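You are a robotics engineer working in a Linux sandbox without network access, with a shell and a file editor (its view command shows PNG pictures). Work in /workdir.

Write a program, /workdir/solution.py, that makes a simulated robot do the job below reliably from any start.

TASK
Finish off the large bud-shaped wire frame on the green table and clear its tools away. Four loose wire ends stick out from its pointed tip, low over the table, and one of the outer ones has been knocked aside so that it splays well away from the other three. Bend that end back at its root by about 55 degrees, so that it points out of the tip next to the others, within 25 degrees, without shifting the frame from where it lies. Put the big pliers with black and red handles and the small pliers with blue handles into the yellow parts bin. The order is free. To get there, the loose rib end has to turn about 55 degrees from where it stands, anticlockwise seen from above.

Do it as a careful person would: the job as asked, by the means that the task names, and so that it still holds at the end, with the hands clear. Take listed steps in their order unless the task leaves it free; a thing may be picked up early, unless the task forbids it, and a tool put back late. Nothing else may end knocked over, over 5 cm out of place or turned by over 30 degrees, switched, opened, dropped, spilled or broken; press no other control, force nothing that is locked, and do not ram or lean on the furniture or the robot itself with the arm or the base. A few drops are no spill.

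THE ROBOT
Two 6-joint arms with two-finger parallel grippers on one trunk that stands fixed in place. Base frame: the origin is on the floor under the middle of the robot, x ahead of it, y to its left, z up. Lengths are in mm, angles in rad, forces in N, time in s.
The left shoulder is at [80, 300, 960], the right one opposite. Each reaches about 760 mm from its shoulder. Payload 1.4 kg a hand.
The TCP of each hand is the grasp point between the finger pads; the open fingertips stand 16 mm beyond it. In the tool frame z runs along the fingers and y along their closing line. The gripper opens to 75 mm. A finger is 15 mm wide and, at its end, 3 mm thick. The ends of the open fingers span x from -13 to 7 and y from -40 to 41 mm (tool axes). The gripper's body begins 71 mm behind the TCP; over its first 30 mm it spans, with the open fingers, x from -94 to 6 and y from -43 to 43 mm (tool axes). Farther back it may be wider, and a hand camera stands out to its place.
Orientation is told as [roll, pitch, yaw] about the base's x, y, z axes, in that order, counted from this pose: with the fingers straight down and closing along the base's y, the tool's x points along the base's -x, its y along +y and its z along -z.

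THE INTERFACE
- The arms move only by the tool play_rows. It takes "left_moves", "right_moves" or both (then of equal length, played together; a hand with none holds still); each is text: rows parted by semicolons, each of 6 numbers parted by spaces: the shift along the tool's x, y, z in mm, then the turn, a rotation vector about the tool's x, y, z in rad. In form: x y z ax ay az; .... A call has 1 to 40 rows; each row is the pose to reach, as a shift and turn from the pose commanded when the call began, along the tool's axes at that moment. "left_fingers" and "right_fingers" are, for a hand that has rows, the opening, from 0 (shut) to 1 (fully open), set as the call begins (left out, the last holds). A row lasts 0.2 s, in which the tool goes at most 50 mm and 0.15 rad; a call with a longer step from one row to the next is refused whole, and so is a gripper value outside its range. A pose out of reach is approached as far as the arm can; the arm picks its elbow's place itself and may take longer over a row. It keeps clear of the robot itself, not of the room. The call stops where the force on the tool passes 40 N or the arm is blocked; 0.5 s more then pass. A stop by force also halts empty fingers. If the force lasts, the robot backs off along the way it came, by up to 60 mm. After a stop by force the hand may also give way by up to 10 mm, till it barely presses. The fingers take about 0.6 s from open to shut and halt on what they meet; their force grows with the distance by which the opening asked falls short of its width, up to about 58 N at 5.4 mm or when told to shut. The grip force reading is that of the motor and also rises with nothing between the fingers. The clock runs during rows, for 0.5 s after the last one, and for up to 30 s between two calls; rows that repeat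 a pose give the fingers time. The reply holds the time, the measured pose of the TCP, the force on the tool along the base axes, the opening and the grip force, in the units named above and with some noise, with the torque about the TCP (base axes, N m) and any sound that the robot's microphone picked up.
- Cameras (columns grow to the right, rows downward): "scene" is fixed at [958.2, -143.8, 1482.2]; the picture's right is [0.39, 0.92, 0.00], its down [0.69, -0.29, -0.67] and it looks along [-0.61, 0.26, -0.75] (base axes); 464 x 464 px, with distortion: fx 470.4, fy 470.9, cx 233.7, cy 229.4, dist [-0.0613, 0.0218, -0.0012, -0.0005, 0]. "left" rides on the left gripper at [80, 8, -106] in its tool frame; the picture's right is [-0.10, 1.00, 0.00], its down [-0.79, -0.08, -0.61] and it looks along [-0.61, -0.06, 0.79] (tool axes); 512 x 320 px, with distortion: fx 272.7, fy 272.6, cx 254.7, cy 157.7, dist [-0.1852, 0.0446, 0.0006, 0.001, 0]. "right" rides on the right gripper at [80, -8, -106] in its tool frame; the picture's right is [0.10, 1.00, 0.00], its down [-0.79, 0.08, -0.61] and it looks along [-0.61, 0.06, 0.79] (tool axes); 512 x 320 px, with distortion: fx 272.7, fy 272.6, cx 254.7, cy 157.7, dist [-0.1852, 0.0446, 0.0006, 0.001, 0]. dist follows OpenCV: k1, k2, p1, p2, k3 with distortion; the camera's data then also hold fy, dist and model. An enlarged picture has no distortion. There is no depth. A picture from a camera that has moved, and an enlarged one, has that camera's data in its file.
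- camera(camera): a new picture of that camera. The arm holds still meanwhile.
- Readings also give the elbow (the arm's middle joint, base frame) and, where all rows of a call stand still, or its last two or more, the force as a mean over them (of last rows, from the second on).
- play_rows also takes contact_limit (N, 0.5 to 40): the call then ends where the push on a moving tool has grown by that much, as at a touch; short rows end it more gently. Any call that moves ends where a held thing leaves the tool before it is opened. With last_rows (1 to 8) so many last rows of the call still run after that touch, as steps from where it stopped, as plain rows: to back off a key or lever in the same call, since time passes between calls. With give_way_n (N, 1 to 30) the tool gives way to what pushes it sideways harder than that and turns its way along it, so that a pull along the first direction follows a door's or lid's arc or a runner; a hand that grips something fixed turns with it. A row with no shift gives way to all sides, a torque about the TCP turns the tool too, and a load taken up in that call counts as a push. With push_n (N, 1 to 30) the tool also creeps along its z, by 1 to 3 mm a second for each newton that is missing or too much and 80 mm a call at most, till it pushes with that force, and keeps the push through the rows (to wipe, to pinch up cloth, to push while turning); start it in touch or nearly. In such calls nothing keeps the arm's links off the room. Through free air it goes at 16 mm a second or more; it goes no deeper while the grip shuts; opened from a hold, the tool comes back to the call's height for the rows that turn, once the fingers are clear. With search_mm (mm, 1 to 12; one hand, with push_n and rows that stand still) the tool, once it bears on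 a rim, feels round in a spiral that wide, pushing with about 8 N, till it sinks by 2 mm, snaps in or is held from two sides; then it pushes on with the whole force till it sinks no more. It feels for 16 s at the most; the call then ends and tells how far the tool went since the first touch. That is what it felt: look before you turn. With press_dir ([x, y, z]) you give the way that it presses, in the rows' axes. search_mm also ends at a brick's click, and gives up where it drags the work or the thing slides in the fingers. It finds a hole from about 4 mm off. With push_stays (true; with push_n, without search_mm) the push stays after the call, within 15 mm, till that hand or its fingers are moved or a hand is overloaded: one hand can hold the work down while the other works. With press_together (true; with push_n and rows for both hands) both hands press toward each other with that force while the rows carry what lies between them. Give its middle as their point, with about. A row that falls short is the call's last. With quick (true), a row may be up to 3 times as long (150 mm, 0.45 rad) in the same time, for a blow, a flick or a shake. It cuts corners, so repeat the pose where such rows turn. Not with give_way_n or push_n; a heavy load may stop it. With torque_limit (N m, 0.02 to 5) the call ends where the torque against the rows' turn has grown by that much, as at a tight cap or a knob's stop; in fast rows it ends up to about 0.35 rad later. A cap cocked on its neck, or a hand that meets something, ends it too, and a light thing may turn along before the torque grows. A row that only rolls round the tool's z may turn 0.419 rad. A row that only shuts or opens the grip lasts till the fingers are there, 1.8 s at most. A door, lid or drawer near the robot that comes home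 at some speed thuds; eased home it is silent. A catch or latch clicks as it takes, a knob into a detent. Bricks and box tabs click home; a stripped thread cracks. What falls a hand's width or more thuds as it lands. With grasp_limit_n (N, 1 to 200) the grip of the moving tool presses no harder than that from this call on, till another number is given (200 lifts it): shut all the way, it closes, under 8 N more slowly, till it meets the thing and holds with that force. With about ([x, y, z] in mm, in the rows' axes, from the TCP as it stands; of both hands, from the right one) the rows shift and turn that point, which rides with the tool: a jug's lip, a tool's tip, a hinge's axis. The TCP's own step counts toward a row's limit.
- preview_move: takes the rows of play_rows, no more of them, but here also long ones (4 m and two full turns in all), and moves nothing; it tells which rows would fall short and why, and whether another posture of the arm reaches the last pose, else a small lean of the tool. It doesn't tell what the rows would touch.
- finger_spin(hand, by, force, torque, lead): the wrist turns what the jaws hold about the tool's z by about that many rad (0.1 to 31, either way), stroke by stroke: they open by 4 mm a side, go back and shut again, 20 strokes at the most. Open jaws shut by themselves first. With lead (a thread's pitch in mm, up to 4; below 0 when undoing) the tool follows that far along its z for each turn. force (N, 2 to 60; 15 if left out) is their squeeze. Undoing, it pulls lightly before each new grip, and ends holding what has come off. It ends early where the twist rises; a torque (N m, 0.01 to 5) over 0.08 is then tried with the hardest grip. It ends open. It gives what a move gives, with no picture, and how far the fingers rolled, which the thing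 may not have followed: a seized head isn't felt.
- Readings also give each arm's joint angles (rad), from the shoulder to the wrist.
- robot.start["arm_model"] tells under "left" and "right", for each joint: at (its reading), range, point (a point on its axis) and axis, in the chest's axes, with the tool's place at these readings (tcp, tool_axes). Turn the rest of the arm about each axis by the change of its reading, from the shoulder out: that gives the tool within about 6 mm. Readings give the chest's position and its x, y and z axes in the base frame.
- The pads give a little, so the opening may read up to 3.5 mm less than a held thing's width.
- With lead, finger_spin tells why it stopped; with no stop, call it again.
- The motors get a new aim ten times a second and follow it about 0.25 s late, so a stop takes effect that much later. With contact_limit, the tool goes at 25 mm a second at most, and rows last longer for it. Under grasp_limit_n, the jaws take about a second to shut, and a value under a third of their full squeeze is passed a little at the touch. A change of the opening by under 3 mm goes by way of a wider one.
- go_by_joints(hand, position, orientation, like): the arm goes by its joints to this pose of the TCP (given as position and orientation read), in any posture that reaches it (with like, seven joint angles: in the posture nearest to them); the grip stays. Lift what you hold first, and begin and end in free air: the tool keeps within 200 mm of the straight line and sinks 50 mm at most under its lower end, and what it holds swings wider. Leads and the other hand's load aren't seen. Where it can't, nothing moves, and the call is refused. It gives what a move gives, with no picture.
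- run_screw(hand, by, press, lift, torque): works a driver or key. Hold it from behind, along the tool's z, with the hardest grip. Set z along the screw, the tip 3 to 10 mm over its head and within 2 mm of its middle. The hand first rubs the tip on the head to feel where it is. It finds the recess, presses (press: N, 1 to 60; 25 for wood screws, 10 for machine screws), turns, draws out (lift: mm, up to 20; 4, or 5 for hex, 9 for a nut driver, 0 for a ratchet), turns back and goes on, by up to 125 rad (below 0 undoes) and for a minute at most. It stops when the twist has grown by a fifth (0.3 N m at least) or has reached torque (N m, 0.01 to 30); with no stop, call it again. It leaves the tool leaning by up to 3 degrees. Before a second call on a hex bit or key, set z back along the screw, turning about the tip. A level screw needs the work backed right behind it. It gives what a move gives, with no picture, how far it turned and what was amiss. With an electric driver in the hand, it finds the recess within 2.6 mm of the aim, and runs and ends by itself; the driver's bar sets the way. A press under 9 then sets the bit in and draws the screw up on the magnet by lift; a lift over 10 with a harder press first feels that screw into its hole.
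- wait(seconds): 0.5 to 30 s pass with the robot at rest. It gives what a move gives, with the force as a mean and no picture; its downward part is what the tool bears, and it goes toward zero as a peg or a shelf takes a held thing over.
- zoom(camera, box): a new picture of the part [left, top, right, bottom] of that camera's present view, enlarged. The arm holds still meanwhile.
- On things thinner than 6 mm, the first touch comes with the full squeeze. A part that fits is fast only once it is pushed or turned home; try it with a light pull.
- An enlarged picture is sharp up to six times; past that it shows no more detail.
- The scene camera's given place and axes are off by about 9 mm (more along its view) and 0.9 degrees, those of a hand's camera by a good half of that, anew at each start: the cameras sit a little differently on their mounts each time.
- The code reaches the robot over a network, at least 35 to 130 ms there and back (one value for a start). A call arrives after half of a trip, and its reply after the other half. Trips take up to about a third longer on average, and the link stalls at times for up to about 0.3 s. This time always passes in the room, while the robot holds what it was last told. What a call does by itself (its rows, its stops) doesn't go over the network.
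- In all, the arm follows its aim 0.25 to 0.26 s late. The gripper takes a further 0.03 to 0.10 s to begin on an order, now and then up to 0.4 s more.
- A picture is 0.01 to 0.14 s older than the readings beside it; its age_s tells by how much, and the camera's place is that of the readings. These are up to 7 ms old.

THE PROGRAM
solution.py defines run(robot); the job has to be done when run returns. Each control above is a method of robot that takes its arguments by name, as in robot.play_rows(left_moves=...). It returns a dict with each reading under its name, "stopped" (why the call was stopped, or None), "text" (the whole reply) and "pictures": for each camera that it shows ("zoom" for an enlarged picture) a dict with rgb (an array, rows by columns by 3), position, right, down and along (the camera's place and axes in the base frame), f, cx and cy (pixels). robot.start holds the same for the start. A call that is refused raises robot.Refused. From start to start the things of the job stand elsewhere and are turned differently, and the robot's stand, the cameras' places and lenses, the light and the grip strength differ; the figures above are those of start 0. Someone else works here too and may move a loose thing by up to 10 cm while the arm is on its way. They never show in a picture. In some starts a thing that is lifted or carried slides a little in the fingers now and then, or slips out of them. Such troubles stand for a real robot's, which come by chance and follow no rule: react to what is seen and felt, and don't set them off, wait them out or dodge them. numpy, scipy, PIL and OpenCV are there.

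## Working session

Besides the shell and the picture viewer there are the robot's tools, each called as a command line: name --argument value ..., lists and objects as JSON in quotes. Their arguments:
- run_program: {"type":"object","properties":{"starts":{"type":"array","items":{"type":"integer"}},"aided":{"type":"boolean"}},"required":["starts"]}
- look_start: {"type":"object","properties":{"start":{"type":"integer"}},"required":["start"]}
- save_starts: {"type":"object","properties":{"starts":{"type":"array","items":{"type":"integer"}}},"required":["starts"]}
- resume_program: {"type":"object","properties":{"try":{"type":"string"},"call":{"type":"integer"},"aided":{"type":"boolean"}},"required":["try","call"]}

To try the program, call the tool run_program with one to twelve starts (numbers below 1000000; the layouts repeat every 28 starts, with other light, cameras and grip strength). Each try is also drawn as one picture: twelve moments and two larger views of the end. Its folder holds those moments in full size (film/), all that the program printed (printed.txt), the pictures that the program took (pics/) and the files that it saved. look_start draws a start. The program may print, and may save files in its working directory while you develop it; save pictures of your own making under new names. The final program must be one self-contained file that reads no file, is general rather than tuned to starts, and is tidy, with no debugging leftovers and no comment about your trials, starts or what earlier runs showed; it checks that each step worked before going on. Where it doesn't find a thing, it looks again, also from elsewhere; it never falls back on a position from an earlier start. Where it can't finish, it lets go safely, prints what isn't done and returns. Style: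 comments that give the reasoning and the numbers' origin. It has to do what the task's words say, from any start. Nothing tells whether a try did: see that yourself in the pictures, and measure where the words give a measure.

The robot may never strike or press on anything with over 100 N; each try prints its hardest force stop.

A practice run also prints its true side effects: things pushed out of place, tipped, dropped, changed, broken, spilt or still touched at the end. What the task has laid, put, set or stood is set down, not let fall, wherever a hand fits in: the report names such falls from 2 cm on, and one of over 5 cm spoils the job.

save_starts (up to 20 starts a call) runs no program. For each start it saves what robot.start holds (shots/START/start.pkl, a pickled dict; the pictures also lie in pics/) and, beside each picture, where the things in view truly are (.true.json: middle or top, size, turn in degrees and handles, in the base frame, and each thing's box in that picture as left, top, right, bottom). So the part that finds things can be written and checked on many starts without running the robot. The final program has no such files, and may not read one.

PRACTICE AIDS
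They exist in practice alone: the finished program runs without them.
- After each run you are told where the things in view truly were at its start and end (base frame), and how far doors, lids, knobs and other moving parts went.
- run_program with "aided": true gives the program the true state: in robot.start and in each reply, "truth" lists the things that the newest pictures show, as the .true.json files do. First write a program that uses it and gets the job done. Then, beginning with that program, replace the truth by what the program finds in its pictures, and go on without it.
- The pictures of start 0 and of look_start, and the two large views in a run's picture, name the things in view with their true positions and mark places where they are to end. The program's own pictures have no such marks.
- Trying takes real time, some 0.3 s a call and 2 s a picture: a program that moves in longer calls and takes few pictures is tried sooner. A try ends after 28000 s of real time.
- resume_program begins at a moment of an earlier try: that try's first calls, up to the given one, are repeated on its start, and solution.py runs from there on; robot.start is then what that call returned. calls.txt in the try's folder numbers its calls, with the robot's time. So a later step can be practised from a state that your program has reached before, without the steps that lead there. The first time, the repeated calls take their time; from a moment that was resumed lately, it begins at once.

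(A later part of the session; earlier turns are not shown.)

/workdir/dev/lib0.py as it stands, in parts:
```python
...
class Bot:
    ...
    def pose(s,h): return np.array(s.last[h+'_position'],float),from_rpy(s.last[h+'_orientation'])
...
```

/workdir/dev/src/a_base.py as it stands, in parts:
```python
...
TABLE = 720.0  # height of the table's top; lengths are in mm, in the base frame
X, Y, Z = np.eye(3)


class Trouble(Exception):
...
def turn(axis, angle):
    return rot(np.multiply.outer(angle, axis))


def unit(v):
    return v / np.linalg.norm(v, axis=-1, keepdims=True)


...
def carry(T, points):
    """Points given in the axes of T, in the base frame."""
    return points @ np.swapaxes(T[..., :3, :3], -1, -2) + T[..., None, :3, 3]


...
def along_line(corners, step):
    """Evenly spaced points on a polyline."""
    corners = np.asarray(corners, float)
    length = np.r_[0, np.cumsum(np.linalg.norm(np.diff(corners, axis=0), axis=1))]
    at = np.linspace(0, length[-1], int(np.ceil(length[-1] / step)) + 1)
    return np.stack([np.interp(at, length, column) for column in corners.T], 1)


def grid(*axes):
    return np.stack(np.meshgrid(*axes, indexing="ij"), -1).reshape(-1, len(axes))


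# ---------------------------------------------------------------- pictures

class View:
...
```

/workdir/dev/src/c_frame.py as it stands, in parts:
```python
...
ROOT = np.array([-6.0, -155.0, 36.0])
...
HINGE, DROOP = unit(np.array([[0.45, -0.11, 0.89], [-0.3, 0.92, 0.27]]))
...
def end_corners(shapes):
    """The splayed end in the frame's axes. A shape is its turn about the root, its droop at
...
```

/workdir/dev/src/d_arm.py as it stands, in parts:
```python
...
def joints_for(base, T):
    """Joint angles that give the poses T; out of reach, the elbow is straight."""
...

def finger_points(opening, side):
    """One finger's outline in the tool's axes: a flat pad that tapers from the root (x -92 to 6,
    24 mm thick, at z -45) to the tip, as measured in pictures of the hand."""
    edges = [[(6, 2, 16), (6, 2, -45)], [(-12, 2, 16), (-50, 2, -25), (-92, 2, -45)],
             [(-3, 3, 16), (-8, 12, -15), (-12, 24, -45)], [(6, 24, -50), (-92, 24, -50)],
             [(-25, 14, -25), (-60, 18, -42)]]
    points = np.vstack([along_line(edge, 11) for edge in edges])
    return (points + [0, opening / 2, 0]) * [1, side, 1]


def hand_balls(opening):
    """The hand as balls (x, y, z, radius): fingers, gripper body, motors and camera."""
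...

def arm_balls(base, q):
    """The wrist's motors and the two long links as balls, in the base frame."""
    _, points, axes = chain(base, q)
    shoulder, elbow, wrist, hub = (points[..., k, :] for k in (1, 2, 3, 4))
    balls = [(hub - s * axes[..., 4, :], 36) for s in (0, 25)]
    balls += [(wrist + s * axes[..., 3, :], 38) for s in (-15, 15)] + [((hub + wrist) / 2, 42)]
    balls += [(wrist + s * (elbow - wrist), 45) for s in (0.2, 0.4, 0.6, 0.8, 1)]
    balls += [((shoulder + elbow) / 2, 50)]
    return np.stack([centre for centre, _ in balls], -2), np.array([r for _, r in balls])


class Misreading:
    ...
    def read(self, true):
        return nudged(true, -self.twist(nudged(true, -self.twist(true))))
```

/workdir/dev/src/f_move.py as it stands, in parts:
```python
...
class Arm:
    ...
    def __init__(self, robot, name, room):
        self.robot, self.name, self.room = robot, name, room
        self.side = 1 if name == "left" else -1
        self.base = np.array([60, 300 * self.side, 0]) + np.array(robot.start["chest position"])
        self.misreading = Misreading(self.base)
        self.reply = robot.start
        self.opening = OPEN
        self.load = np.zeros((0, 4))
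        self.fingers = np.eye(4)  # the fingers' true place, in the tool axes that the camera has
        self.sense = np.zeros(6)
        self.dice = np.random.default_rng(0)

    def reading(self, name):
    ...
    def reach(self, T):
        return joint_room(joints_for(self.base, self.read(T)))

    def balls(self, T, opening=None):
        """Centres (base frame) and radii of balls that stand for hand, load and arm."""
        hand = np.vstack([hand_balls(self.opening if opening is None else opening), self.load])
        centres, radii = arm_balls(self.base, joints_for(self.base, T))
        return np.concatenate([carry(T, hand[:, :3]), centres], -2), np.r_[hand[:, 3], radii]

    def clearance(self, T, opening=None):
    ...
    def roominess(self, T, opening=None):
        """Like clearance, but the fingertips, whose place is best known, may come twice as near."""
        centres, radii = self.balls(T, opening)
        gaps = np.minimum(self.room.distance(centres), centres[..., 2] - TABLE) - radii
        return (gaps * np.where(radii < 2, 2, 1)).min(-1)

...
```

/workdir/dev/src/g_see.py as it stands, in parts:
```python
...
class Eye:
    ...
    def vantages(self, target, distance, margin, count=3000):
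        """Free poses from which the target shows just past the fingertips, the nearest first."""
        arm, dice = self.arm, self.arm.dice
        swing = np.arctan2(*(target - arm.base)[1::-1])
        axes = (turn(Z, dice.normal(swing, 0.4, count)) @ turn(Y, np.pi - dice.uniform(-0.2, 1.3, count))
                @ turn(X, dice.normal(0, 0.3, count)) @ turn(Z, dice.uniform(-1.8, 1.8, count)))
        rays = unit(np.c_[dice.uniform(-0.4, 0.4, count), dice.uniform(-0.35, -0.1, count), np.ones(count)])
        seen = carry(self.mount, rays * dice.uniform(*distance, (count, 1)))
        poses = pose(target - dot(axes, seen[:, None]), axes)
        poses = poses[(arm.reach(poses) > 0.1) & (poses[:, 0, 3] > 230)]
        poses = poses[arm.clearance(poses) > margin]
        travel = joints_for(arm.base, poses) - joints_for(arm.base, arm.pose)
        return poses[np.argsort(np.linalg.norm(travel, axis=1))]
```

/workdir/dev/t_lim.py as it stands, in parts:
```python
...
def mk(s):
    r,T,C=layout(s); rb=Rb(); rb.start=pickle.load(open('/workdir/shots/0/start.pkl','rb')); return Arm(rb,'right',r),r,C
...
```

run_program --starts '[4,19,13,8]' --aided true

```text
start 4: the program crashed; ended at 19 s after 15 calls; force stops 0; side effects: none; picture: runs/015_start4/film.png
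truly, at the start (base frame, mm): combination pliers middle [318.0, 185.0, 728.0], turned -86.0 degrees; scrap tray top [370.0, -88.0, 724.0], turned -180.0 degrees; small blue pliers middle [319.0, 415.0, 727.0], turned 83.0 degrees; pliers handle middle [343.0, 201.0, 728.0], turned to 1.0 degrees (shut 0.0, open 32.0); pliers handle middle [293.0, 408.0, 726.0], turned to 6.0 degrees (shut 0.0, open 32.0); parts bin middle [370.0, -88.0, 782.0], turned -180.0 degrees; thick wooden mandrel middle [460.0, 532.0, 780.0], turned -180.0 degrees; large wire frame middle [656.0, 136.0, 870.0], turned -180.0 degrees; upright wire end tip middle [611.0, 565.0, 879.0], turned to -0.0 degrees (shut 0.0, open 178.0); upright wire end middle middle [610.0, 567.0, 851.0], turned to -0.0 degrees (shut 0.0, open 178.0); loose rib end tip middle [597.0, -37.0, 782.0], turned to -0.0 degrees (shut 0.0, open 178.0); small started wire frame middle [590.0, 652.0, 770.0], turned 180.0 degrees; red lamp cord middle [98.0, -549.0, 1093.0]; long hooked wire end middle middle [817.0, 169.0, 955.0], turned to 0.0 degrees (shut 0.0, open 178.0); long hooked wire end tip middle [817.0, 167.0, 963.0], turned to 0.0 degrees (shut 0.0, open 178.0)
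truly, at the end (base frame, mm): loose rib end middle [642.0, -20.0, 760.0], turned to 55.0 degrees (shut 0.0, open 178.0); combination pliers middle [318.0, 185.0, 728.0], turned -86.0 degrees; small blue pliers middle [319.0, 415.0, 727.0], turned 83.0 degrees; loose rib end tip middle [597.0, -37.0, 782.0], turned to -0.0 degrees (shut 0.0, open 178.0); parts bin middle [370.0, -88.0, 782.0], turned -180.0 degrees; loose rib end middle middle [622.0, -28.0, 770.0], turned to -0.0 degrees (shut 0.0, open 178.0); pliers handle middle [343.0, 201.0, 728.0], turned to 1.0 degrees (shut 0.0, open 32.0); loose rib end middle middle [659.0, -71.0, 756.0], turned to -0.0 degrees (shut 0.0, open 178.0); loose rib end tip middle [657.0, -108.0, 752.0], turned to -0.0 degrees (shut 0.0, open 178.0); pliers handle middle [293.0, 408.0, 726.0], turned to 6.0 degrees (shut 0.0, open 32.0); loose rib end middle [662.0, -41.0, 759.0], turned to -0.0 degrees (shut 0.0, open 178.0); loose rib end middle middle [684.0, -73.0, 771.0], turned to -0.0 degrees (shut 0.0, open 178.0); loose rib end middle [676.0, -39.0, 766.0], turned to -0.0 degrees (shut 0.0, open 178.0); loose rib end tip middle [692.0, -115.0, 777.0], turned to -0.0 degrees (shut 0.0, open 178.0); loose rib end middle [694.0, -34.0, 761.0], turned to -0.0 degrees (shut 0.0, open 178.0); loose rib end middle middle [704.0, -58.0, 761.0], turned to 0.0 degrees (shut 0.0, open 178.0)
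truly, parts that move: pliers handle turns from 0 (shut) to 32 (open) degrees: 1 at the start, 1 to 1 on the way, 1 at the end; pliers handle turns from 0 (shut) to 32 (open) degrees: 6 at the start, 6 to 6 on the way, 6 at the end; upright wire end tip turns from 0 (shut) to 178 (open) degrees: -0 at the start, -0 to -0 on the way, -0 at the end; upright wire end middle turns from 0 (shut) to 178 (open) degrees: -0 at the start, -0 to -0 on the way, -0 at the end; loose rib end tip turns from 0 (shut) to 178 (open) degrees: -0 at the start, -0 to -0 on the way, -0 at the end; long hooked wire end middle turns from 0 (shut) to 178 (open) degrees: 0 at the start, 0 to 0 on the way, 0 at the end; long hooked wire end tip turns from 0 (shut) to 178 (open) degrees: 0 at the start, 0 to 0 on the way, 0 at the end; straight wire end middle turns from 0 (shut) to 178 (open) degrees: -0 at the start, -0 to -0 on the way, -0 at the end
scene share 0.36
frame off [ 3.1 -5. ] 0.2460784646586834
reg r 0.50 [-2.3 -0.8  1.3 13.2 -5.8 -9.1]
fingers [ 5.3  3.4 -7.2] [0.4 0.7 0.5 0.5]
reg r 0.52 [-0.1  0.   0.1  2.6  2.   2.3]
fingers [ 4.1  3.8 -5.5] [0.7 0.8 0.7 0.7]
(45, 60, -10, 1) gap 14 room [32.6 18.2 23.3 20.3]
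Traceback (most recent call last):
  File "solution.py", line 926, in run
    try: main(robot)
         ~~~~^^^^^^^
  File "solution.py", line 943, in main
    arm.grip(gap); arm.go(O,20); arm.settle(O,3); eye.study(carry(room.frame,end_corners(now)),0.45); arm.settle(O,2.5)
                   ~~~~~~^^^^^^
  File "solution.py", line 681, in go
    stopped = self.glide(*self.way_to(goal, margin), **options)
                          ~~~~~~~~~~~^^^^^^^^^^^^^^
  File "solution.py", line 677, in way_to
    raise Trouble(f"the {self.name} arm finds no free way")
<run_path>.Trouble: the right arm finds no free way

start 19: the program crashed; ended at 20 s after 15 calls; force stops 0; side effects: none; picture: runs/015_start19/film.png
truly, at the start (base frame, mm): combination pliers middle [321.0, 156.0, 728.0], turned 79.0 degrees; scrap tray top [370.0, -114.0, 724.0], turned -180.0 degrees; small blue pliers middle [349.0, 410.0, 727.0], turned 23.0 degrees; pliers handle middle [331.0, 430.0, 726.0], turned to 6.0 degrees (shut 0.0, open 32.0); parts bin middle [370.0, -114.0, 782.0], turned -180.0 degrees; raised wire end tip middle [565.0, 183.0, 987.0], turned to -0.0 degrees (shut 0.0, open 178.0); thick wooden mandrel middle [460.0, 506.0, 780.0], turned -180.0 degrees; pliers handle middle [293.0, 148.0, 728.0], turned to 1.0 degrees (shut 0.0, open 32.0); upright wire end tip middle [611.0, 539.0, 879.0], turned to -0.0 degrees (shut 0.0, open 178.0); large wire frame middle [656.0, 110.0, 870.0], turned -180.0 degrees; upright wire end middle middle [610.0, 541.0, 851.0], turned to -0.0 degrees (shut 0.0, open 178.0); loose rib end tip middle [657.0, -134.0, 752.0], turned to -0.0 degrees (shut 0.0, open 178.0); loose rib end tip middle [692.0, -141.0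, 777.0], turned to -0.0 degrees (shut 0.0, open 178.0); loose rib end middle middle [659.0, -97.0, 756.0], turned to -0.0 degrees (shut 0.0, open 178.0); loose rib end middle middle [684.0, -99.0, 771.0], turned to -0.0 degrees (shut 0.0, open 178.0); loose rib end tip middle [717.0, -116.0, 760.0], turned to -0.0 degrees (shut 0.0, open 178.0)
truly, at the end (base frame, mm): combination pliers middle [321.0, 156.0, 728.0], turned 79.0 degrees; small blue pliers middle [349.0, 410.0, 727.0], turned 23.0 degrees; loose rib end tip middle [597.0, -63.0, 782.0], turned to -0.0 degrees (shut 0.0, open 178.0); parts bin middle [370.0, -114.0, 782.0], turned -180.0 degrees; loose rib end middle middle [622.0, -54.0, 770.0], turned to -0.0 degrees (shut 0.0, open 178.0); pliers handle middle [331.0, 430.0, 726.0], turned to 6.0 degrees (shut 0.0, open 32.0); loose rib end tip middle [657.0, -134.0, 752.0], turned to -0.0 degrees (shut 0.0, open 178.0); loose rib end middle middle [659.0, -97.0, 756.0], turned to -0.0 degrees (shut 0.0, open 178.0); raised wire end tip middle [565.0, 183.0, 987.0], turned to -0.0 degrees (shut 0.0, open 178.0); loose rib end middle [662.0, -67.0, 759.0], turned to -0.0 degrees (shut 0.0, open 178.0); loose rib end middle middle [684.0, -99.0, 771.0], turned to -0.0 degrees (shut 0.0, open 178.0); loose rib end tip middle [692.0, -141.0, 777.0], turned to -0.0 degrees (shut 0.0, open 178.0); loose rib end middle [676.0, -65.0, 766.0], turned to -0.0 degrees (shut 0.0, open 178.0); thick wooden mandrel middle [460.0, 506.0, 780.0], turned -180.0 degrees; pliers handle middle [293.0, 148.0, 728.0], turned to 1.0 degrees (shut 0.0, open 32.0); loose rib end middle [694.0, -60.0, 761.0], turned to -0.0 degrees (shut 0.0, open 178.0)
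truly, parts that move: pliers handle turns from 0 (shut) to 32 (open) degrees: 6 at the start, 6 to 6 on the way, 6 at the end; raised wire end tip turns from 0 (shut) to 178 (open) degrees: -0 at the start, -0 to -0 on the way, -0 at the end; pliers handle turns from 0 (shut) to 32 (open) degrees: 1 at the start, 1 to 1 on the way, 1 at the end; upright wire end tip turns from 0 (shut) to 178 (open) degrees: -0 at the start, -0 to -0 on the way, -0 at the end; upright wire end middle turns from 0 (shut) to 178 (open) degrees: -0 at the start, -0 to -0 on the way, -0 at the end; loose rib end tip turns from 0 (shut) to 178 (open) degrees: -0 at the start, -0 to -0 on the way, -0 at the end; loose rib end tip turns from 0 (shut) to 178 (open) degrees: -0 at the start, -0 to -0 on the way, -0 at the end; loose rib end middle turns from 0 (shut) to 178 (open) degrees: -0 at the start, -0 to -0 on the way, -0 at the end
scene share 0.35
frame off [12.8 -5.8] 0.8480528978233174
reg r 0.33 [-1.1 -1.5  0.9 14.9 -2.2 -4.2]
fingers [ 8.3  1.1 -4.5] [0.2 0.6 0.4 0.7]
reg r 0.52 [  0.8   0.8   2.1  12.6 -10.9  -1.6]
fingers [ 7.5  1.5 -5.6] [0.4 0.5 0.5 0.6]
(35, 55, -10, 1) gap 16 room [31.4 13.1 19.  27.6]
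Traceback (most recent call last):
  File "solution.py", line 926, in run
    try: main(robot)
         ~~~~^^^^^^^
  File "solution.py", line 943, in main
    arm.grip(gap); arm.go(O,20); arm.settle(O,3); eye.study(carry(room.frame,end_corners(now)),0.45); arm.settle(O,2.5)
                   ~~~~~~^^^^^^
  File "solution.py", line 681, in go
    stopped = self.glide(*self.way_to(goal, margin), **options)
                          ~~~~~~~~~~~^^^^^^^^^^^^^^
  File "solution.py", line 677, in way_to
    raise Trouble(f"the {self.name} arm finds no free way")
<run_path>.Trouble: the right arm finds no free way

start 13: the program ran to its end; ended at 34 s after 25 calls; force stops 0; side effects: none; picture: runs/015_start13/film.png
truly, at the start (base frame, mm): combination pliers middle [277.0, 156.0, 728.0], turned -100.0 degrees; small blue pliers middle [329.0, 348.0, 727.0], turned -150.0 degrees; pliers handle middle [350.0, 331.0, 726.0], turned to 6.0 degrees (shut 0.0, open 32.0); thick wooden mandrel middle [382.0, 480.0, 780.0], turned -180.0 degrees; parts bin middle [292.0, -140.0, 782.0], turned -180.0 degrees; pliers handle middle [305.0, 165.0, 728.0], turned to 1.0 degrees (shut 0.0, open 32.0); upright wire end tip middle [533.0, 513.0, 879.0], turned to -0.0 degrees (shut 0.0, open 178.0); upright wire end middle middle [532.0, 515.0, 851.0], turned to -0.0 degrees (shut 0.0, open 178.0); upright wire end middle [532.0, 516.0, 828.0], turned to -0.0 degrees (shut 0.0, open 178.0); large wire frame middle [578.0, 84.0, 870.0], turned -180.0 degrees; loose rib end middle middle [544.0, -80.0, 770.0], turned to -0.0 degrees (shut 0.0, open 178.0); short hooked wire end middle middle [654.0, 90.0, 988.0], turned to 0.0 degrees (shut 0.0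, open 178.0); small started wire frame middle [512.0, 600.0, 770.0], turned 180.0 degrees; short hooked wire end tip middle [665.0, 89.0, 997.0], turned to -0.0 degrees (shut 0.0, open 178.0); long hooked wire end middle middle [739.0, 117.0, 955.0], turned to 0.0 degrees (shut 0.0, open 178.0); long hooked wire end tip middle [739.0, 115.0, 963.0], turned to 0.0 degrees (shut 0.0, open 178.0)
truly, at the end (base frame, mm): loose rib end middle [578.0, -80.0, 758.0], turned to 24.2 degrees (shut 0.0, open 178.0); combination pliers middle [277.0, 156.0, 728.0], turned -100.0 degrees; small blue pliers middle [329.0, 348.0, 727.0], turned -150.0 degrees; loose rib end tip middle [548.0, -123.0, 771.0], turned to -0.6 degrees (shut 0.0, open 178.0); loose rib end tip middle [598.0, -163.0, 752.0], turned to -0.0 degrees (shut 0.0, open 178.0); loose rib end middle middle [597.0, -125.0, 756.0], turned to -0.0 degrees (shut 0.0, open 178.0); loose rib end middle middle [565.0, -99.0, 764.0], turned to -0.3 degrees (shut 0.0, open 178.0); loose rib end middle middle [621.0, -125.0, 771.0], turned to -0.0 degrees (shut 0.0, open 178.0); loose rib end middle [597.0, -95.0, 759.0], turned to -0.0 degrees (shut 0.0, open 178.0); loose rib end middle [612.0, -92.0, 766.0], turned to -0.0 degrees (shut 0.0, open 178.0); loose rib end middle middle [640.0, -109.0, 761.0], turned to 0.0 degrees (shut 0.0, open 178.0); loose rib end tip middle [656.0, -140.0, 760.0], turned to -0.0 degrees (shut 0.0, open 178.0); loose rib end middle [628.0, -85.0, 761.0], turned to -0.0 degrees (shut 0.0, open 178.0); pliers handle middle [350.0, 331.0, 726.0], turned to 6.0 degrees (shut 0.0, open 32.0); thick wooden mandrel middle [382.0, 480.0, 780.0], turned -180.0 degrees; pliers handle middle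 [305.0, 165.0, 728.0], turned to 1.0 degrees (shut 0.0, open 32.0)
truly, parts that move: pliers handle turns from 0 (shut) to 32 (open) degrees: 6 at the start, 6 to 6 on the way, 6 at the end; pliers handle turns from 0 (shut) to 32 (open) degrees: 1 at the start, 1 to 1 on the way, 1 at the end; upright wire end tip turns from 0 (shut) to 178 (open) degrees: -0 at the start, -0 to -0 on the way, -0 at the end; upright wire end middle turns from 0 (shut) to 178 (open) degrees: -0 at the start, -0 to -0 on the way, -0 at the end; upright wire end turns from 0 (shut) to 178 (open) degrees: -0 at the start, -0 to -0 on the way, -0 at the end; loose rib end middle turns from 0 (shut) to 178 (open) degrees: -0 at the start, -0 to -0 on the way, -0 at the end; short hooked wire end middle turns from 0 (shut) to 178 (open) degrees: 0 at the start, 0 to 0 on the way, 0 at the end; short hooked wire end tip turns from 0 (shut) to 178 (open) degrees: -0 at the start, -0 to -0 on the way, -0 at the end
scene share 0.35
frame off [ 5.4 -4.2] 0.5103987424657822
reg r 0.45 [-1.7 -3.8  1.2  5.3 -4.6 -6.5]
fingers [ 1.9 -1.2 -0.3] [0.5 0.6 0.7 0.7]
reg r 0.48 [-0.3 -0.1 -0.2  0.1  3.2 -1.7]
fingers [ 1.5 -0.7  0.8] [0.4 0.2 0.4 0.5]
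(15, 35, -40, 1) gap 26 room [ 9.6  4.8 21.   9.8]
reg r 0.43 [-0.  -0.4  0.  -0.6 -1.5  1.1]
 in [0.3 0.3 1.1] {'end': (55.0, [572.0, -71.0, 756.0])}
 end [-4.7  5.1  3.9] {'end': (27.2, [584.0, -74.0, 756.0])}
 out {'end': (24.2, [584.0, -74.0, 756.0])}
[ -54.9 -210.4   55.1]

start 8: the program ran to its end; ended at 39 s after 25 calls; force stops 0; side effects: none; picture: runs/015_start8/film.png
truly, at the start (base frame, mm): combination pliers middle [299.0, 142.0, 728.0], turned -90.0 degrees; scrap tray top [320.0, -113.0, 724.0], turned -180.0 degrees; small blue pliers middle [322.0, 445.0, 727.0], turned -106.0 degrees; pliers handle middle [349.0, 448.0, 726.0], turned to 6.0 degrees (shut 0.0, open 32.0); pliers handle middle [325.0, 156.0, 728.0], turned to 1.0 degrees (shut 0.0, open 32.0); thick wooden mandrel middle [410.0, 507.0, 780.0], turned -180.0 degrees; parts bin middle [320.0, -113.0, 782.0], turned -180.0 degrees; large wire frame middle [606.0, 111.0, 870.0], turned -180.0 degrees; upright wire end tip middle [561.0, 540.0, 879.0], turned to -0.0 degrees (shut 0.0, open 178.0); upright wire end middle middle [560.0, 542.0, 851.0], turned to -0.0 degrees (shut 0.0, open 178.0); loose rib end tip middle [547.0, -62.0, 782.0], turned to -0.0 degrees (shut 0.0, open 178.0); small started wire frame middle [540.0, 627.0, 770.0], turned 180.0 degrees; long hooked wire end middle middle [767.0, 144.0, 955.0], turned to 0.0 degrees (shut 0.0, open 178.0); long hooked wire end tip middle [767.0, 142.0, 963.0], turned to 0.0 degrees (shut 0.0, open 178.0)
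truly, at the end (base frame, mm): loose rib end middle [605.0, -52.0, 758.0], turned to 25.6 degrees (shut 0.0, open 178.0); combination pliers middle [299.0, 142.0, 728.0], turned -90.0 degrees; small blue pliers middle [322.0, 445.0, 727.0], turned -106.0 degrees; loose rib end tip middle [574.0, -94.0, 771.0], turned to -0.8 degrees (shut 0.0, open 178.0); loose rib end tip middle [624.0, -135.0, 752.0], turned to -0.0 degrees (shut 0.0, open 178.0); loose rib end middle middle [623.0, -97.0, 756.0], turned to -0.0 degrees (shut 0.0, open 178.0); loose rib end middle middle [591.0, -71.0, 764.0], turned to -0.5 degrees (shut 0.0, open 178.0); loose rib end middle middle [648.0, -98.0, 771.0], turned to -0.0 degrees (shut 0.0, open 178.0); loose rib end middle [624.0, -68.0, 759.0], turned to -0.0 degrees (shut 0.0, open 178.0); loose rib end middle [638.0, -65.0, 766.0], turned to -0.0 degrees (shut 0.0, open 178.0); loose rib end middle middle [667.0, -82.0, 761.0], turned to 0.0 degrees (shut 0.0, open 178.0); loose rib end middle [655.0, -58.0, 761.0], turned to -0.0 degrees (shut 0.0, open 178.0); pliers handle middle [349.0, 448.0, 726.0], turned to 6.0 degrees (shut 0.0, open 32.0); pliers handle middle [325.0, 156.0, 728.0], turned to 1.0 degrees (shut 0.0, open 32.0); thick wooden mandrel middle [410.0, 507.0, 780.0], turned -180.0 degrees; parts bin middle [320.0, -113.0, 782.0], turned -180.0 degrees
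truly, parts that move: pliers handle turns from 0 (shut) to 32 (open) degrees: 6 at the start, 6 to 6 on the way, 6 at the end; pliers handle turns from 0 (shut) to 32 (open) degrees: 1 at the start, 1 to 1 on the way, 1 at the end; upright wire end tip turns from 0 (shut) to 178 (open) degrees: -0 at the start, -0 to -0 on the way, -0 at the end; upright wire end middle turns from 0 (shut) to 178 (open) degrees: -0 at the start, -0 to -0 on the way, -0 at the end; loose rib end tip turns from 0 (shut) to 178 (open) degrees: -0 at the start, -0 to -0 on the way, -0 at the end; long hooked wire end middle turns from 0 (shut) to 178 (open) degrees: 0 at the start, 0 to 0 on the way, 0 at the end; long hooked wire end tip turns from 0 (shut) to 178 (open) degrees: 0 at the start, 0 to 0 on the way, 0 at the end; straight wire end middle turns from 0 (shut) to 178 (open) degrees: -0 at the start, -0 to -0 on the way, -0 at the end
scene share 0.42
frame off [12.7  1.2] 0.25640432905755817
reg r 0.44 [-0.   5.9 -3.6 17.8  0.   7.8]
fingers [3.8 3.  4.9] [0.6 0.6 0.6 0.8]
reg r 0.49 [-0.   0.3 -0.   3.7  0.7  1.5]
fingers [3.4 2.6 6.3] [0.2 0.5 0.3 0.4]
(35, 50, -40, 1) gap 26 room [30.2 19.4 18.3  6.1]
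reg r 0.46 [-0.1  1.8  0.8  3.3 -2.8  3.7]
 in [-0.9  1.   0.9] {'end': (55.0, [600.0, -44.0, 756.0])}
 end [-3.1  5.4 15. ] {'end': (29.0, [610.0, -46.0, 756.0])}
 out {'end': (25.6, [611.0, -46.0, 756.0]), 'end tip': -0.8}
[ -55.8 -209.4   55.7]
```

```bash
cd /workdir/dev; cat t_log.py; python3 t_log.py 015_start8 2>&1 | tail -14;  python3 t_log.py 015_start13 2>&1 | tail -9
```

```text
exec(open('/workdir/dev/load.py').read())
base=np.array([60,-300,960.])
L=pickle.load(open(f'/workdir/runs/{sys.argv[1]}/log.pkl','rb'))['moves']
for name,b,t,c,a,n,s0,s1 in L[int(sys.argv[2]):int(sys.argv[3])]:
    qb,qt,qc,qa=joints_for(base,np.array([b,t,c,a]))*1000
    print('n%2d'%n,' | '.join('%4.0f %4.0f %4.0f'%(qt[j]-qb[j],qc[j]-qb[j],qa[j]-qb[j]) for j in range(5)),'  err',(a-t)[:3,3].round(),'elbow %.2f'%(qa[2]/1000))
Traceback (most recent call last):
  File "/workdir/dev/t_log.py", line 4, in <module>
    for name,b,t,c,a,n,s0,s1 in L[int(sys.argv[2]):int(sys.argv[3])]:
                                      ~~~~~~~~^^^
IndexError: list index out of range
Traceback (most recent call last):
  File "/workdir/dev/t_log.py", line 4, in <module>
    for name,b,t,c,a,n,s0,s1 in L[int(sys.argv[2]):int(sys.argv[3])]:
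                                      ~~~~~~~~^^^
IndexError: list index out of range
```

```bash
cd /workdir/dev; python3 t_log.py 015_start8 6 99; echo; python3 t_log.py 015_start13 6 99
```

```text
n 3    0    0   -0 |    0    0    1 |    0   -0   -3 |    0    0   -1 |    0   -0    5   err [1. 1. 1.] elbow 1.42
n 3    0    0    0 |    0   -0   -0 |    0   -0    1 |    0    0   -1 |    0   -0   -1   err [0. 0. 0.] elbow 1.42
n18  -55  -55  -50 |  498  498  492 |  -39  -39  -28 | -749 -749 -757 |  915  915  902   err [-1.  1. -1.] elbow 1.40
n18   23   23   19 |   -0   -0   12 |   72   80   69 | -130 -130 -138 |   -9  -15   -1   err [-0. -2. -4.] elbow 1.47
n13   30   30   30 |   -0   -0    3 |   38   38   34 |  -66  -66  -63 |  -24  -24   -9   err [-1.  1.  1.] elbow 1.50
n12 -106 -112  -99 |  170  170  139 | -271 -279 -253 |  229  235  231 |   46   52   73   err [-4.  5. 15.] elbow 1.25
n21  -57  -57  -60 |   -2   -2    3 |  -91  -91  -84 |  202  202  185 |   27   27   -9   err [ 3. -5. -9.] elbow 1.16

n 3    0    0    0 |    0    0   -0 |    0    0    0 |    0    0   -1 |    0   -0   -0   err [0. 0. 0.] elbow 1.47
n 3    0    0    0 |    0    0    0 |    0    0   -1 |    0    0    0 |    0   -0   -0   err [0. 0. 0.] elbow 1.47
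n17    4    4    2 |  336  336  322 |  137  137  155 | -854 -858 -872 |  719  719  709   err [ 0. -2.  2.] elbow 1.63
n 3    2    2    3 |   14   14   15 |  -18  -18  -19 |   18   24   17 |   10   10   11   err [0. 1. 0.] elbow 1.61
n 9   17   17   16 |   18   18   21 |   45   53   41 |  -74  -80  -75 |  -11  -17   -3   err [1. 1. 1.] elbow 1.65
n 9   16   16   16 |   13   13   13 |   50   50   46 |  -74  -74  -70 |  -18  -18  -13   err [0. 0. 1.] elbow 1.69
n12 -109 -115 -102 |  164  164  155 | -241 -249 -234 |  190  196  200 |   58   64   76   err [-5.  5.  4.] elbow 1.46
n15  -52  -52  -53 |  -42  -67  -31 |  -34  -34  -31 |  141  141  121 |   26   26   -3   err [ 2. -3. -8.] elbow 1.43
```

```bash
cd /workdir/dev; cat > src/h_bend.py <<'E'


# ---------------------------------------------------------------- bending the wire end

PAD_POINT = np.array([-7.0, 0.0, 0.0])  # 13 mm or more inside every edge of the pad
PIVOT = np.array([28.0, -19.0, 0.0])  # the frame stands on its belly, and turns about this point
PAD_FRICTION = 0.8
DEPTHS = 12, -3
WAYS_OUT = (34, 0, 0), (24, 0, 24), (8, 0, 34)


def pad_axes(shape):
    """Axes of a pad that lies flat against the wire's last link, square to its path: x down the
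    hinge, y against the push, z towards the root."""
    corners = end_corners(shape)
    way = unit(corners[3] - corners[2])
    push = unit(np.cross(HINGE, way))
    return np.array([np.cross(push, way), -push, -way]).T


def touch(shape, axes, finger, depth):
    """Lay a pad against the wire, with its middle that deep along it from the tip. For each of
    the tool's axes: the TCP's place if the fingers were shut, the gap that the wire takes up, and
    the moment that turns the frame, as a multiple of the one that bends the root."""
    corners = end_corners(shape)
    wire = along_line(corners[:0:-1], 2)
    inward = pad_axes(shape)[:, 2]
    middle = corners[3] + depth * inward
    x, y, z = np.moveaxis((wire - middle) @ axes + PAD_POINT, -1, 0)
    behind = np.where((x < 7) & (z < 17) & (x > z - 29), y * finger[:, None], np.nan)
    back = axes[:, :, 1] * finger[:, None]
    first, contact = np.nanmax(behind, 1) + 1, wire[np.nanargmax(behind, 1)]
    # The wire's tip bears on the pad's face, any other point of it on an edge of the pad.
    on_edge = (np.nanargmax(behind, 1) > 0)[:, None]
    normal = unit(-back + on_edge * np.outer(back @ inward, inward))
    force = normal - PAD_FRICTION * unit(inward - (normal @ inward)[:, None] * normal)
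    bending = np.cross(contact - ROOT, force) @ HINGE
    turning = np.cross(contact - PIVOT, force) @ Z / np.maximum(bending, 1)
    return (middle - axes @ PAD_POINT + first[:, None] * back, first - np.nanmin(behind, 1) + 1,
            turning)


def plan_stroke(arm, shape, sweep, gap):
    frame = arm.room.frame
    attitudes = grid(*(np.radians(np.arange(*span)) for span in
                       ((-45, 61, 5), (-10, 91, 5), (-50, 21, 10))), [1, -1])
    dip, swivel, slant, finger = attitudes.T
    pad = pad_axes(shape + X * sweep / 2) @ turn(Z, dip)
    axes = pad @ turn(X, slant) @ turn(Y, swivel) @ turn(Z, np.pi * (finger < 0))
    back = axes[:, :, 1] * finger[:, None]
    shares = np.linspace(0, 1, 4)
    places, taken, turning = map(np.array, zip(*(
        touch(shape + X * share * sweep, axes, finger, np.interp(share, (0, 1), DEPTHS))
        for share in shares)))
    places = places - gap / 2 * back
    places = np.array([places[0] + 5 * back, *places[1:], places[-1] + 5 * back])
    cost = (8 * np.maximum(turning[1:].max(0) - 1.6, 0) + (np.maximum(np.abs(dip) - 0.5, 0) / 0.15) ** 2)
    cost[taken.max(0) > gap - 10] = np.inf
    least = np.full(len(cost), np.inf)

    def room_at(place):
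        poses, room = frame @ pose(place, axes), np.full(len(cost), -np.inf)
        able = np.flatnonzero((cost < np.inf) & (least > 0))
        able = able[arm.reach(poses[able]) > 0.04]
        if len(able):
            room[able] = arm.roominess(poses[able], gap)
        return room

    for place in places[:-1]:
        least = np.minimum(least, room_at(place))
    ends = []
    for place in places[[0, -1]]:
        options = np.array([place - pad @ out for out in WAYS_OUT])
        rooms = np.array([room_at(option) for option in options])
        least = np.minimum(least, rooms.max(0))
        ends.append(options[rooms.argmax(0), np.arange(len(cost))])
    cost += np.where(least > 0, (np.maximum(22 - least, 0) / 4) ** 2, np.inf)
    best = cost.argmin()
    note = "%4.1f r%2.0f t%.1f g%d %-15s" % (cost[best], least[best], turning[1:, best].max(), gap, str((np.degrees(attitudes[best, :3]).round().astype(int).tolist() + [int(finger[best])])).replace(" ", ""))
    return cost[best], gap, frame @ pose(np.array([ends[0], *places, ends[1]])[:, best], axes[best]), note
E
cat > t_pt.py <<'E'
from t_lim import *
for s in (13,4,19,0,1,3,6,24,26,15,17,11,9,20):
    arm,r,C=mk(s); t=time.time()
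    print('%2d'%s,*[min((plan_stroke(arm,np.radians([a,0,0]),np.radians(b-a),g) for g in(16,26,40)),key=lambda p:p[0])[3] for a,b in((0,30),(25,54),(0,54))],'%.1f'%(time.time()-t),sep=' | ')
E
python3 t_pt.py
```

```text
13 |  1.5 r18 t0.2 g40 [35,50,10,1]    |  0.0 r23 t1.5 g26 [30,30,20,1]    |  3.1 r17 t0.4 g26 [40,40,20,1]    | 1.9
 4 |  3.5 r15 t0.2 g26 [35,45,10,1]    |  0.0 r23 t1.5 g26 [30,30,20,1]    |  6.0 r13 t1.1 g26 [35,35,10,1]    | 1.5
19 |  3.4 r17 t-0.3 g40 [40,45,20,1]    |  0.0 r23 t1.5 g26 [30,30,20,1]    |  6.0 r13 t1.1 g26 [35,35,10,1]    | 1.4
 0 | 11.9 r 9 t0.7 g40 [35,35,-20,1]   |  3.8 r18 t2.0 g26 [20,25,10,1]    | 19.8 r 4 t1.4 g40 [30,30,10,1]    | 1.2
 1 |  1.2 r18 t0.5 g26 [30,20,10,1]    |  0.0 r29 t1.5 g26 [30,10,20,1]    |  1.4 r17 t1.3 g40 [30,15,20,1]    | 1.3
 3 | 11.9 r 9 t0.7 g40 [35,35,-20,1]   |  4.7 r13 t1.6 g26 [30,20,10,1]    | 27.1 r 1 t1.5 g40 [30,25,0,1]     | 1.3
 6 |  inf r-inf t3.6 g16 [-45,-10,-50,1] | 24.0 r 7 t2.8 g40 [0,15,20,1]     |  inf r-inf t4.1 g16 [-45,-10,-50,1] | 0.8
24 |  inf r-inf t3.6 g16 [-45,-10,-50,1] | 20.7 r 8 t2.7 g40 [0,20,20,1]     |  inf r-inf t4.1 g16 [-45,-10,-50,1] | 0.8
26 | 23.5 r 3 t1.0 g40 [25,25,-20,1]   | 12.8 r13 t2.5 g26 [5,20,10,1]     |  inf r-inf t4.1 g16 [-45,-10,-50,1] | 0.9
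15 |  inf r-inf t3.6 g16 [-45,-10,-50,1] | 17.0 r10 t2.6 g26 [0,20,10,1]     |  inf r-inf t4.1 g16 [-45,-10,-50,1] | 0.8
17 | 15.8 r 6 t0.9 g40 [30,30,-20,1]   |  7.8 r18 t2.5 g26 [5,25,10,1]     |  inf r-inf t4.1 g16 [-45,-10,-50,1] | 1.0
11 | 15.6 r16 t-3.8 g26 [60,35,20,-1]   | 11.7 r13 t2.4 g26 [10,20,10,1]    | 15.8 r16 t-2.9 g26 [60,15,20,-1]   | 1.0
 9 | 18.1 r 5 t0.6 g26 [30,40,-10,1]   | 18.3 r 7 t2.2 g26 [15,25,20,1]    |  inf r-inf t4.1 g16 [-45,-10,-50,1] | 1.0
20 | 11.9 r 9 t-0.3 g40 [40,45,20,1]    | 37.6 r 3 t3.4 g40 [-40,30,-20,-1] |  inf r-inf t4.1 g16 [-45,-10,-50,1] | 1.0
```

```bash
cd /workdir/dev; sed -i 's/((-45, 61, 5), (-10, 91, 5), (-50, 21, 10))/((-60, 71, 5), (-20, 91, 5), (-50, 41, 10))/' src/h_bend.py; cat > t_pt.py <<'E'
from t_lim import *
for s in (0,3,6,24,26,15,17,11,9,20):
    arm,r,C=mk(s); t=time.time()
    print('%2d'%s,*[min((plan_stroke(arm,np.radians([a,0,0]),np.radians(b-a),g) for g in(16,26,40)),key=lambda p:p[0])[3] for a,b in((0,12),(0,22),(15,35),(30,52))],'%.1f'%(time.time()-t),sep=' | ')
E
python3 t_pt.py
```

```text
 0 |  7.8 r11 t1.3 g40 [25,40,-40,1]   |  8.5 r13 t-1.1 g26 [45,40,20,1]    |  0.0 r22 t1.3 g40 [15,30,-10,1]   |  0.9 r18 t1.5 g26 [30,20,10,1]    | 3.9
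 3 |  9.5 r10 t1.4 g40 [20,35,-40,1]   |  8.5 r13 t-1.1 g26 [45,40,20,1]    |  1.3 r17 t1.3 g40 [15,30,-10,1]   |  1.9 r18 t1.7 g26 [25,20,10,1]    | 3.5
 6 | 22.1 r 3 t1.6 g40 [-5,10,-30,1]   | 26.8 r10 t-4.8 g16 [65,30,10,-1]   | 16.6 r 7 t1.8 g40 [0,15,0,1]      | 14.9 r13 t2.8 g40 [-5,20,20,1]    | 2.5
24 | 22.1 r 3 t1.6 g40 [-5,10,-30,1]   | 32.3 r 0 t1.9 g40 [-10,10,-30,1]  | 16.6 r 7 t1.8 g40 [0,15,0,1]      | 13.7 r13 t2.6 g40 [0,20,20,1]     | 2.5
26 | 19.7 r 4 t1.0 g40 [25,30,-30,1]   | 18.9 r 5 t1.5 g40 [10,25,-30,1]   |  7.7 r11 t1.5 g26 [5,20,-10,1]    | 11.3 r10 t1.9 g26 [20,15,10,1]    | 2.8
15 | 20.8 r15 t-5.6 g26 [65,40,10,-1]   | 20.5 r 4 t1.6 g40 [5,20,-30,1]    |  8.4 r11 t1.7 g26 [0,20,-10,1]    | 14.1 r 7 t1.5 g26 [30,10,10,1]    | 2.6
17 | 13.6 r 7 t1.5 g40 [15,30,-40,1]   | 13.6 r 7 t1.3 g40 [20,30,-30,1]   |  2.1 r16 t1.4 g40 [10,25,-10,1]   |  5.5 r13 t1.5 g26 [30,15,10,1]    | 3.2
11 | 11.0 r17 t-2.8 g26 [55,35,10,-1]   | 13.6 r 7 t1.3 g40 [20,30,-30,1]   |  4.6 r13 t1.4 g40 [10,25,-10,1]   |  5.5 r13 t1.5 g26 [30,15,10,1]    | 3.0
 9 | 14.0 r13 t-2.8 g26 [55,60,20,-1]   | 21.1 r 4 t0.9 g26 [25,40,-20,1]   |  8.9 r10 t1.2 g26 [20,30,0,1]     | 19.0 r 7 t2.1 g26 [15,25,20,1]    | 3.0
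20 | 12.0 r10 t-1.5 g26 [45,50,20,1]    | 13.6 r 8 t-0.5 g26 [40,50,10,1]    |  8.6 r13 t-0.6 g40 [45,35,30,1]    | 28.3 r 8 t3.3 g40 [-40,30,-20,-1] | 3.1
```

```bash
cd /workdir/dev; cat > t_pin.py <<'E'
from t_lim import *
def pinch(arm,a,b):
    fr=arm.room.frame
    att=grid(np.radians(np.arange(-180,180,5)),np.radians(np.arange(-100,101,5)))
    least=np.full(len(att),99.)
    def P(ang,out=(0,0,0)):
        s=np.radians([ang,0,0]); pad=pad_axes(s); axes=pad@turn(Z,att[:,0])@turn(Y,att[:,1])
        mid=end_corners(s)[3]+8*pad[:,2]
        return fr@pose(mid-axes@(np.array([-3,0,5])+out),axes)
    def room(poses,g):
        r=np.full(len(att),-99.); m=np.flatnonzero(least>0); m=m[arm.reach(poses[m])>0.04]
        if len(m): r[m]=arm.roominess(poses[m],g)
        return r
    for ang,g in((a,18),((a+b)/2,2),(b,14)): least=np.minimum(least,room(P(ang),g))
    for ang,g in((a,18),(b,14)): least=np.minimum(least,room(P(ang,(0,0,28)),g))
    k=least.argmax(); return '%3.0f %-11s'%(least[k],np.degrees(att[k]).round().astype(int).tolist())
for s in (13,4,0,3,1,6,24,26,15,17,11,9,20):
    arm,r,C=mk(s); print('%2d'%s,*[pinch(arm,a,b) for a,b in((0,12),(0,25),(12,32),(25,50),(35,52),(0,50))],sep=' | ')
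E
python3 t_pin.py
```

```text
13 |  19 [40, 55]    |  11 [35, 50]    |  16 [30, 45]    |  15 [15, 40]    |  22 [10, 35]    | -99 [-180, -100]
 4 |   9 [45, 50]    | -99 [-180, -100] | -99 [-180, -100] |   0 [0, 30]     |  14 [-5, 30]    | -99 [-180, -100]
 0 |   1 [45, 45]    | -99 [-180, -100] | -99 [-180, -100] | -99 [-180, -100] |   6 [-15, 25]   | -99 [-180, -100]
 3 | -99 [-180, -100] | -99 [-180, -100] | -99 [-180, -100] | -99 [-180, -100] |   6 [-15, 25]   | -99 [-180, -100]
 1 |   5 [60, 35]    | -99 [-180, -100] |   1 [5, 20]     | -99 [-180, -100] | -99 [-180, -100] | -99 [-180, -100]
 6 | -99 [-180, -100] | -99 [-180, -100] | -99 [-180, -100] | -99 [-180, -100] | -99 [-180, -100] | -99 [-180, -100]
24 | -99 [-180, -100] | -99 [-180, -100] | -99 [-180, -100] | -99 [-180, -100] | -99 [-180, -100] | -99 [-180, -100]
26 | -99 [-180, -100] | -99 [-180, -100] | -99 [-180, -100] | -99 [-180, -100] |   1 [-30, 25]   | -99 [-180, -100]
15 | -99 [-180, -100] | -99 [-180, -100] | -99 [-180, -100] | -99 [-180, -100] | -99 [-180, -100] | -99 [-180, -100]
17 | -99 [-180, -100] | -99 [-180, -100] | -99 [-180, -100] | -99 [-180, -100] |   6 [-20, 25]   | -99 [-180, -100]
11 |   5 [-115, -50] | -99 [-180, -100] | -99 [-180, -100] | -99 [-180, -100] |   3 [-25, 25]   | -99 [-180, -100]
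 9 | -99 [-180, -100] | -99 [-180, -100] | -99 [-180, -100] | -99 [-180, -100] | -99 [-180, -100] | -99 [-180, -100]
20 | -99 [-180, -100] | -99 [-180, -100] | -99 [-180, -100] | -99 [-180, -100] | -99 [-180, -100] | -99 [-180, -100]
```

```bash
cd /workdir/dev; python3 - <<'E'
s=open('src/a_base.py').read()
s=s.replace('''# ---------------------------------------------------------------- pictures
''','''def search(cost, low, high, count=3000, rounds=6):
    """The cheapest row between low and high, and its cost: random trials, then ever smaller
    changes to the best ones. cost takes many rows at once."""
    low, high = np.array([low, high], float)
    trials = DICE.uniform(low, high, (count, len(low)))
    for k in range(rounds + 1):
        costs = cost(trials)
        order = np.argsort(costs)[:20]
        kept = trials[order]
        changes = DICE.normal(0, 0.08 * 0.7 ** k, (15, *kept.shape)) * (high - low)
        trials = np.clip(np.vstack([kept, *(kept + changes)]), low, high)
    return kept[0], costs[order[0]]


# ---------------------------------------------------------------- pictures
''')
s=s.replace("X, Y, Z = np.eye(3)\n","X, Y, Z = np.eye(3)\nDICE = np.random.default_rng(0)\n")
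open('src/a_base.py','w').write(s)
s=open('src/d_arm.py').read()
a=s.index('def finger_points'); b=s.index('def arm_balls')
s=s[:a]+'''def hand_balls():
    """The shut hand as balls in the tool's axes, measured in pictures of it: x, y, z, radius, and
    the share of the opening by which the ball moves along y. A finger is a flat pad that tapers
    from its root (x -92 to 6, 24 mm thick, at z -45) to its tip."""
    edges = [[(6, 2, 16), (6, 2, -45)], [(-12, 2, 16), (-50, 2, -25), (-92, 2, -45)],
             [(-3, 3, 16), (-8, 12, -15), (-12, 24, -45)], [(6, 24, -50), (-92, 24, -50)],
             [(-25, 14, -25), (-60, 18, -42)]]
    finger = np.vstack([along_line(edge, 11) for edge in edges])
    body = grid(np.linspace(-84, -4, 6), np.linspace(-33, 33, 5), [-68, -82])
    motor, bracket = [(-44, 0, -105), (-44, 0, -130)], grid(np.linspace(-10, 70, 7), [0], [-120])
    parts = [(finger, 1, 0.5), (finger * [1, -1, 1], 1, -0.5), (body, 11, 0), (motor, 33, 0),
             (bracket, 10, 0), (grid([88], [-16, 0, 16], [-116]), 17, 0)]
    return np.array([[*point, radius, share] for points, radius, share in parts
                     for point in points])


HAND = hand_balls()


'''+s[b:]
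open('src/d_arm.py','w').write(s)
s=open('src/f_move.py').read()
s=s.replace('''        hand = np.vstack([hand_balls(self.opening if opening is None else opening), self.load])
        centres, radii = arm_balls(self.base, joints_for(self.base, T))
        return np.concatenate([carry(T, hand[:, :3]), centres], -2), np.r_[hand[:, 3], radii]
''','''        hand = np.vstack([HAND, self.load])
        spread = np.multiply.outer(self.opening if opening is None else opening, hand[:, 4:] * Y)
        centres, radii = arm_balls(self.base, joints_for(self.base, T))
        return (np.concatenate([carry(T, hand[:, :3] + spread), centres], -2),
                np.r_[hand[:, 3], radii])
''').replace("np.zeros((0, 4))","np.zeros((0, 5))").replace("        self.dice = np.random.default_rng(0)\n","").replace("self.dice","DICE")
open('src/f_move.py','w').write(s)
s=open('src/g_see.py').read()
s=s.replace("arm, dice = self.arm, self.arm.dice","arm, dice = self.arm, DICE")
open('src/g_see.py','w').write(s)
s=open('src/h_bend.py').read()
s=s.replace("middle = corners[3] + depth * inward","middle = corners[3] + np.outer(depth, inward)").replace("(wire - middle) @ axes","(wire - middle[:, None]) @ axes")
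s=s[:s.index('def plan_stroke')]+'''def stroke_poses(frame, shape, sweep, choices, steps):
    """A choice is the pad's dip towards the table, the fingers' swivel in its plane, the wire's
    slant to it half way, which finger pushes, the gap, the depth at first, and the ways in and
    out. Gives the poses (one in free air at either end), and what speaks against each choice."""
    dip, swivel, slant, finger, gap, depth, *ways = choices.T
    finger = np.sign(finger)
    pad = pad_axes(shape + X * sweep / 2) @ turn(Z, dip)
    axes = pad @ turn(X, slant) @ turn(Y, swivel) @ turn(Z, np.pi * (finger < 0))
    back = axes[:, :, 1] * finger[:, None]
    places, taken, turning = map(np.array, zip(*(
        touch(shape + X * share * sweep, axes, finger, depth + share * (LAST_DEPTH - depth))
        for share in np.linspace(0, 1, steps))))
    places = places - gap[:, None] / 2 * back
    first, last = places[[0, -1]] + 5 * back
    way_in, way_out = (-(pad @ turn(Y, -way))[:, :, 0] * 32 for way in ways)
    places = np.array([first + way_in, first, *places[1:], last, last + way_out])
    cost = (5 * np.maximum(turning[1:].max(0) - 1.5, 0) + (np.maximum(np.abs(dip) - 0.5, 0) / 0.15) ** 2
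            + np.maximum(taken.max(0) + 12 - gap, 0) ** 2 + (14 - depth) / 4)
    return frame @ pose(places, axes), cost, turning[1:].max(0)


def plan_stroke(arm, shape, sweep):
    def cost(choices):
        poses, against, _ = stroke_poses(arm.room.frame, shape, sweep, choices, 3)
        able = np.flatnonzero((arm.reach(poses[2]) > 0.04) & (against < 60))
        able = able[arm.reach(poses[:, able]).min(0) > 0.04] if len(able) else able
        room = np.full(len(choices), -99.0)
        if len(able):
            room[able] = arm.roominess(poses[:, able], choices[able, 4]).min(0)
        return against + (np.maximum(22 - room, 0) / 4) ** 2
    choice, price = search(cost, [-1, -0.3, -0.9, -1, 14, 2, 0, 0], [1.2, 1.5, 0.7, 1, 50, 14, 1.4, 1.4], 8000, 8)
    poses, _, t = stroke_poses(arm.room.frame, shape, sweep, choice[None], 8)
    note = "%4.1f r%2.0f t%.1f g%d d%2.0f %-15s" % (price, arm.roominess(poses[:, 0], choice[4]).min(), t[0], choice[4], choice[5], str((np.degrees(choice[:3]).round().astype(int).tolist() + [int(np.sign(choice[3]))])).replace(" ", ""))
    return price, choice[4], poses[:, 0], note
'''
s=s.replace("DEPTHS = 12, -3\nWAYS_OUT = (34, 0, 0), (24, 0, 24), (8, 0, 34)\n","LAST_DEPTH = -4.0\n")
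open('src/h_bend.py','w').write(s)
E
cat > t_pt.py <<'E'
from t_lim import *
for s in (13,4,0,3,6,24,26,15,17,11,9,20):
    arm,r,C=mk(s); t=time.time()
    print('%2d'%s,*[plan_stroke(arm,np.radians([a,0,0]),np.radians(b-a))[3] for a,b in((0,15),(0,28),(15,35),(28,52))],'%.1f'%(time.time()-t),sep=' | ')
E
python3 t_pt.py
```

```text
Traceback (most recent call last):
  File "/workdir/dev/t_pt.py", line 4, in <module>
    print('%2d'%s,*[plan_stroke(arm,np.radians([a,0,0]),np.radians(b-a))[3] for a,b in((0,15),(0,28),(15,35),(28,52))],'%.1f'%(time.time()-t),sep=' | ')
                    ~~~~~~~~~~~^^^^^^^^^^^^^^^^^^^^^^^^^^^^^^^^^^^^^^^^^
  File "<string>", line 935, in plan_stroke
  File "<string>", line 90, in search
  File "<string>", line 930, in cost
  File "<string>", line 581, in reach
  File "<string>", line 578, in read
  File "<string>", line 471, in read
  File "<string>", line 63, in nudged
  File "<string>", line 21, in rot
  File "scipy/spatial/transform/_rotation.pyx", line 1280, in scipy.spatial.transform._rotation.Rotation.from_rotvec
ValueError: Expected `rot_vec` to have shape (3,) or (N, 3), got (6, 2668, 3)
```

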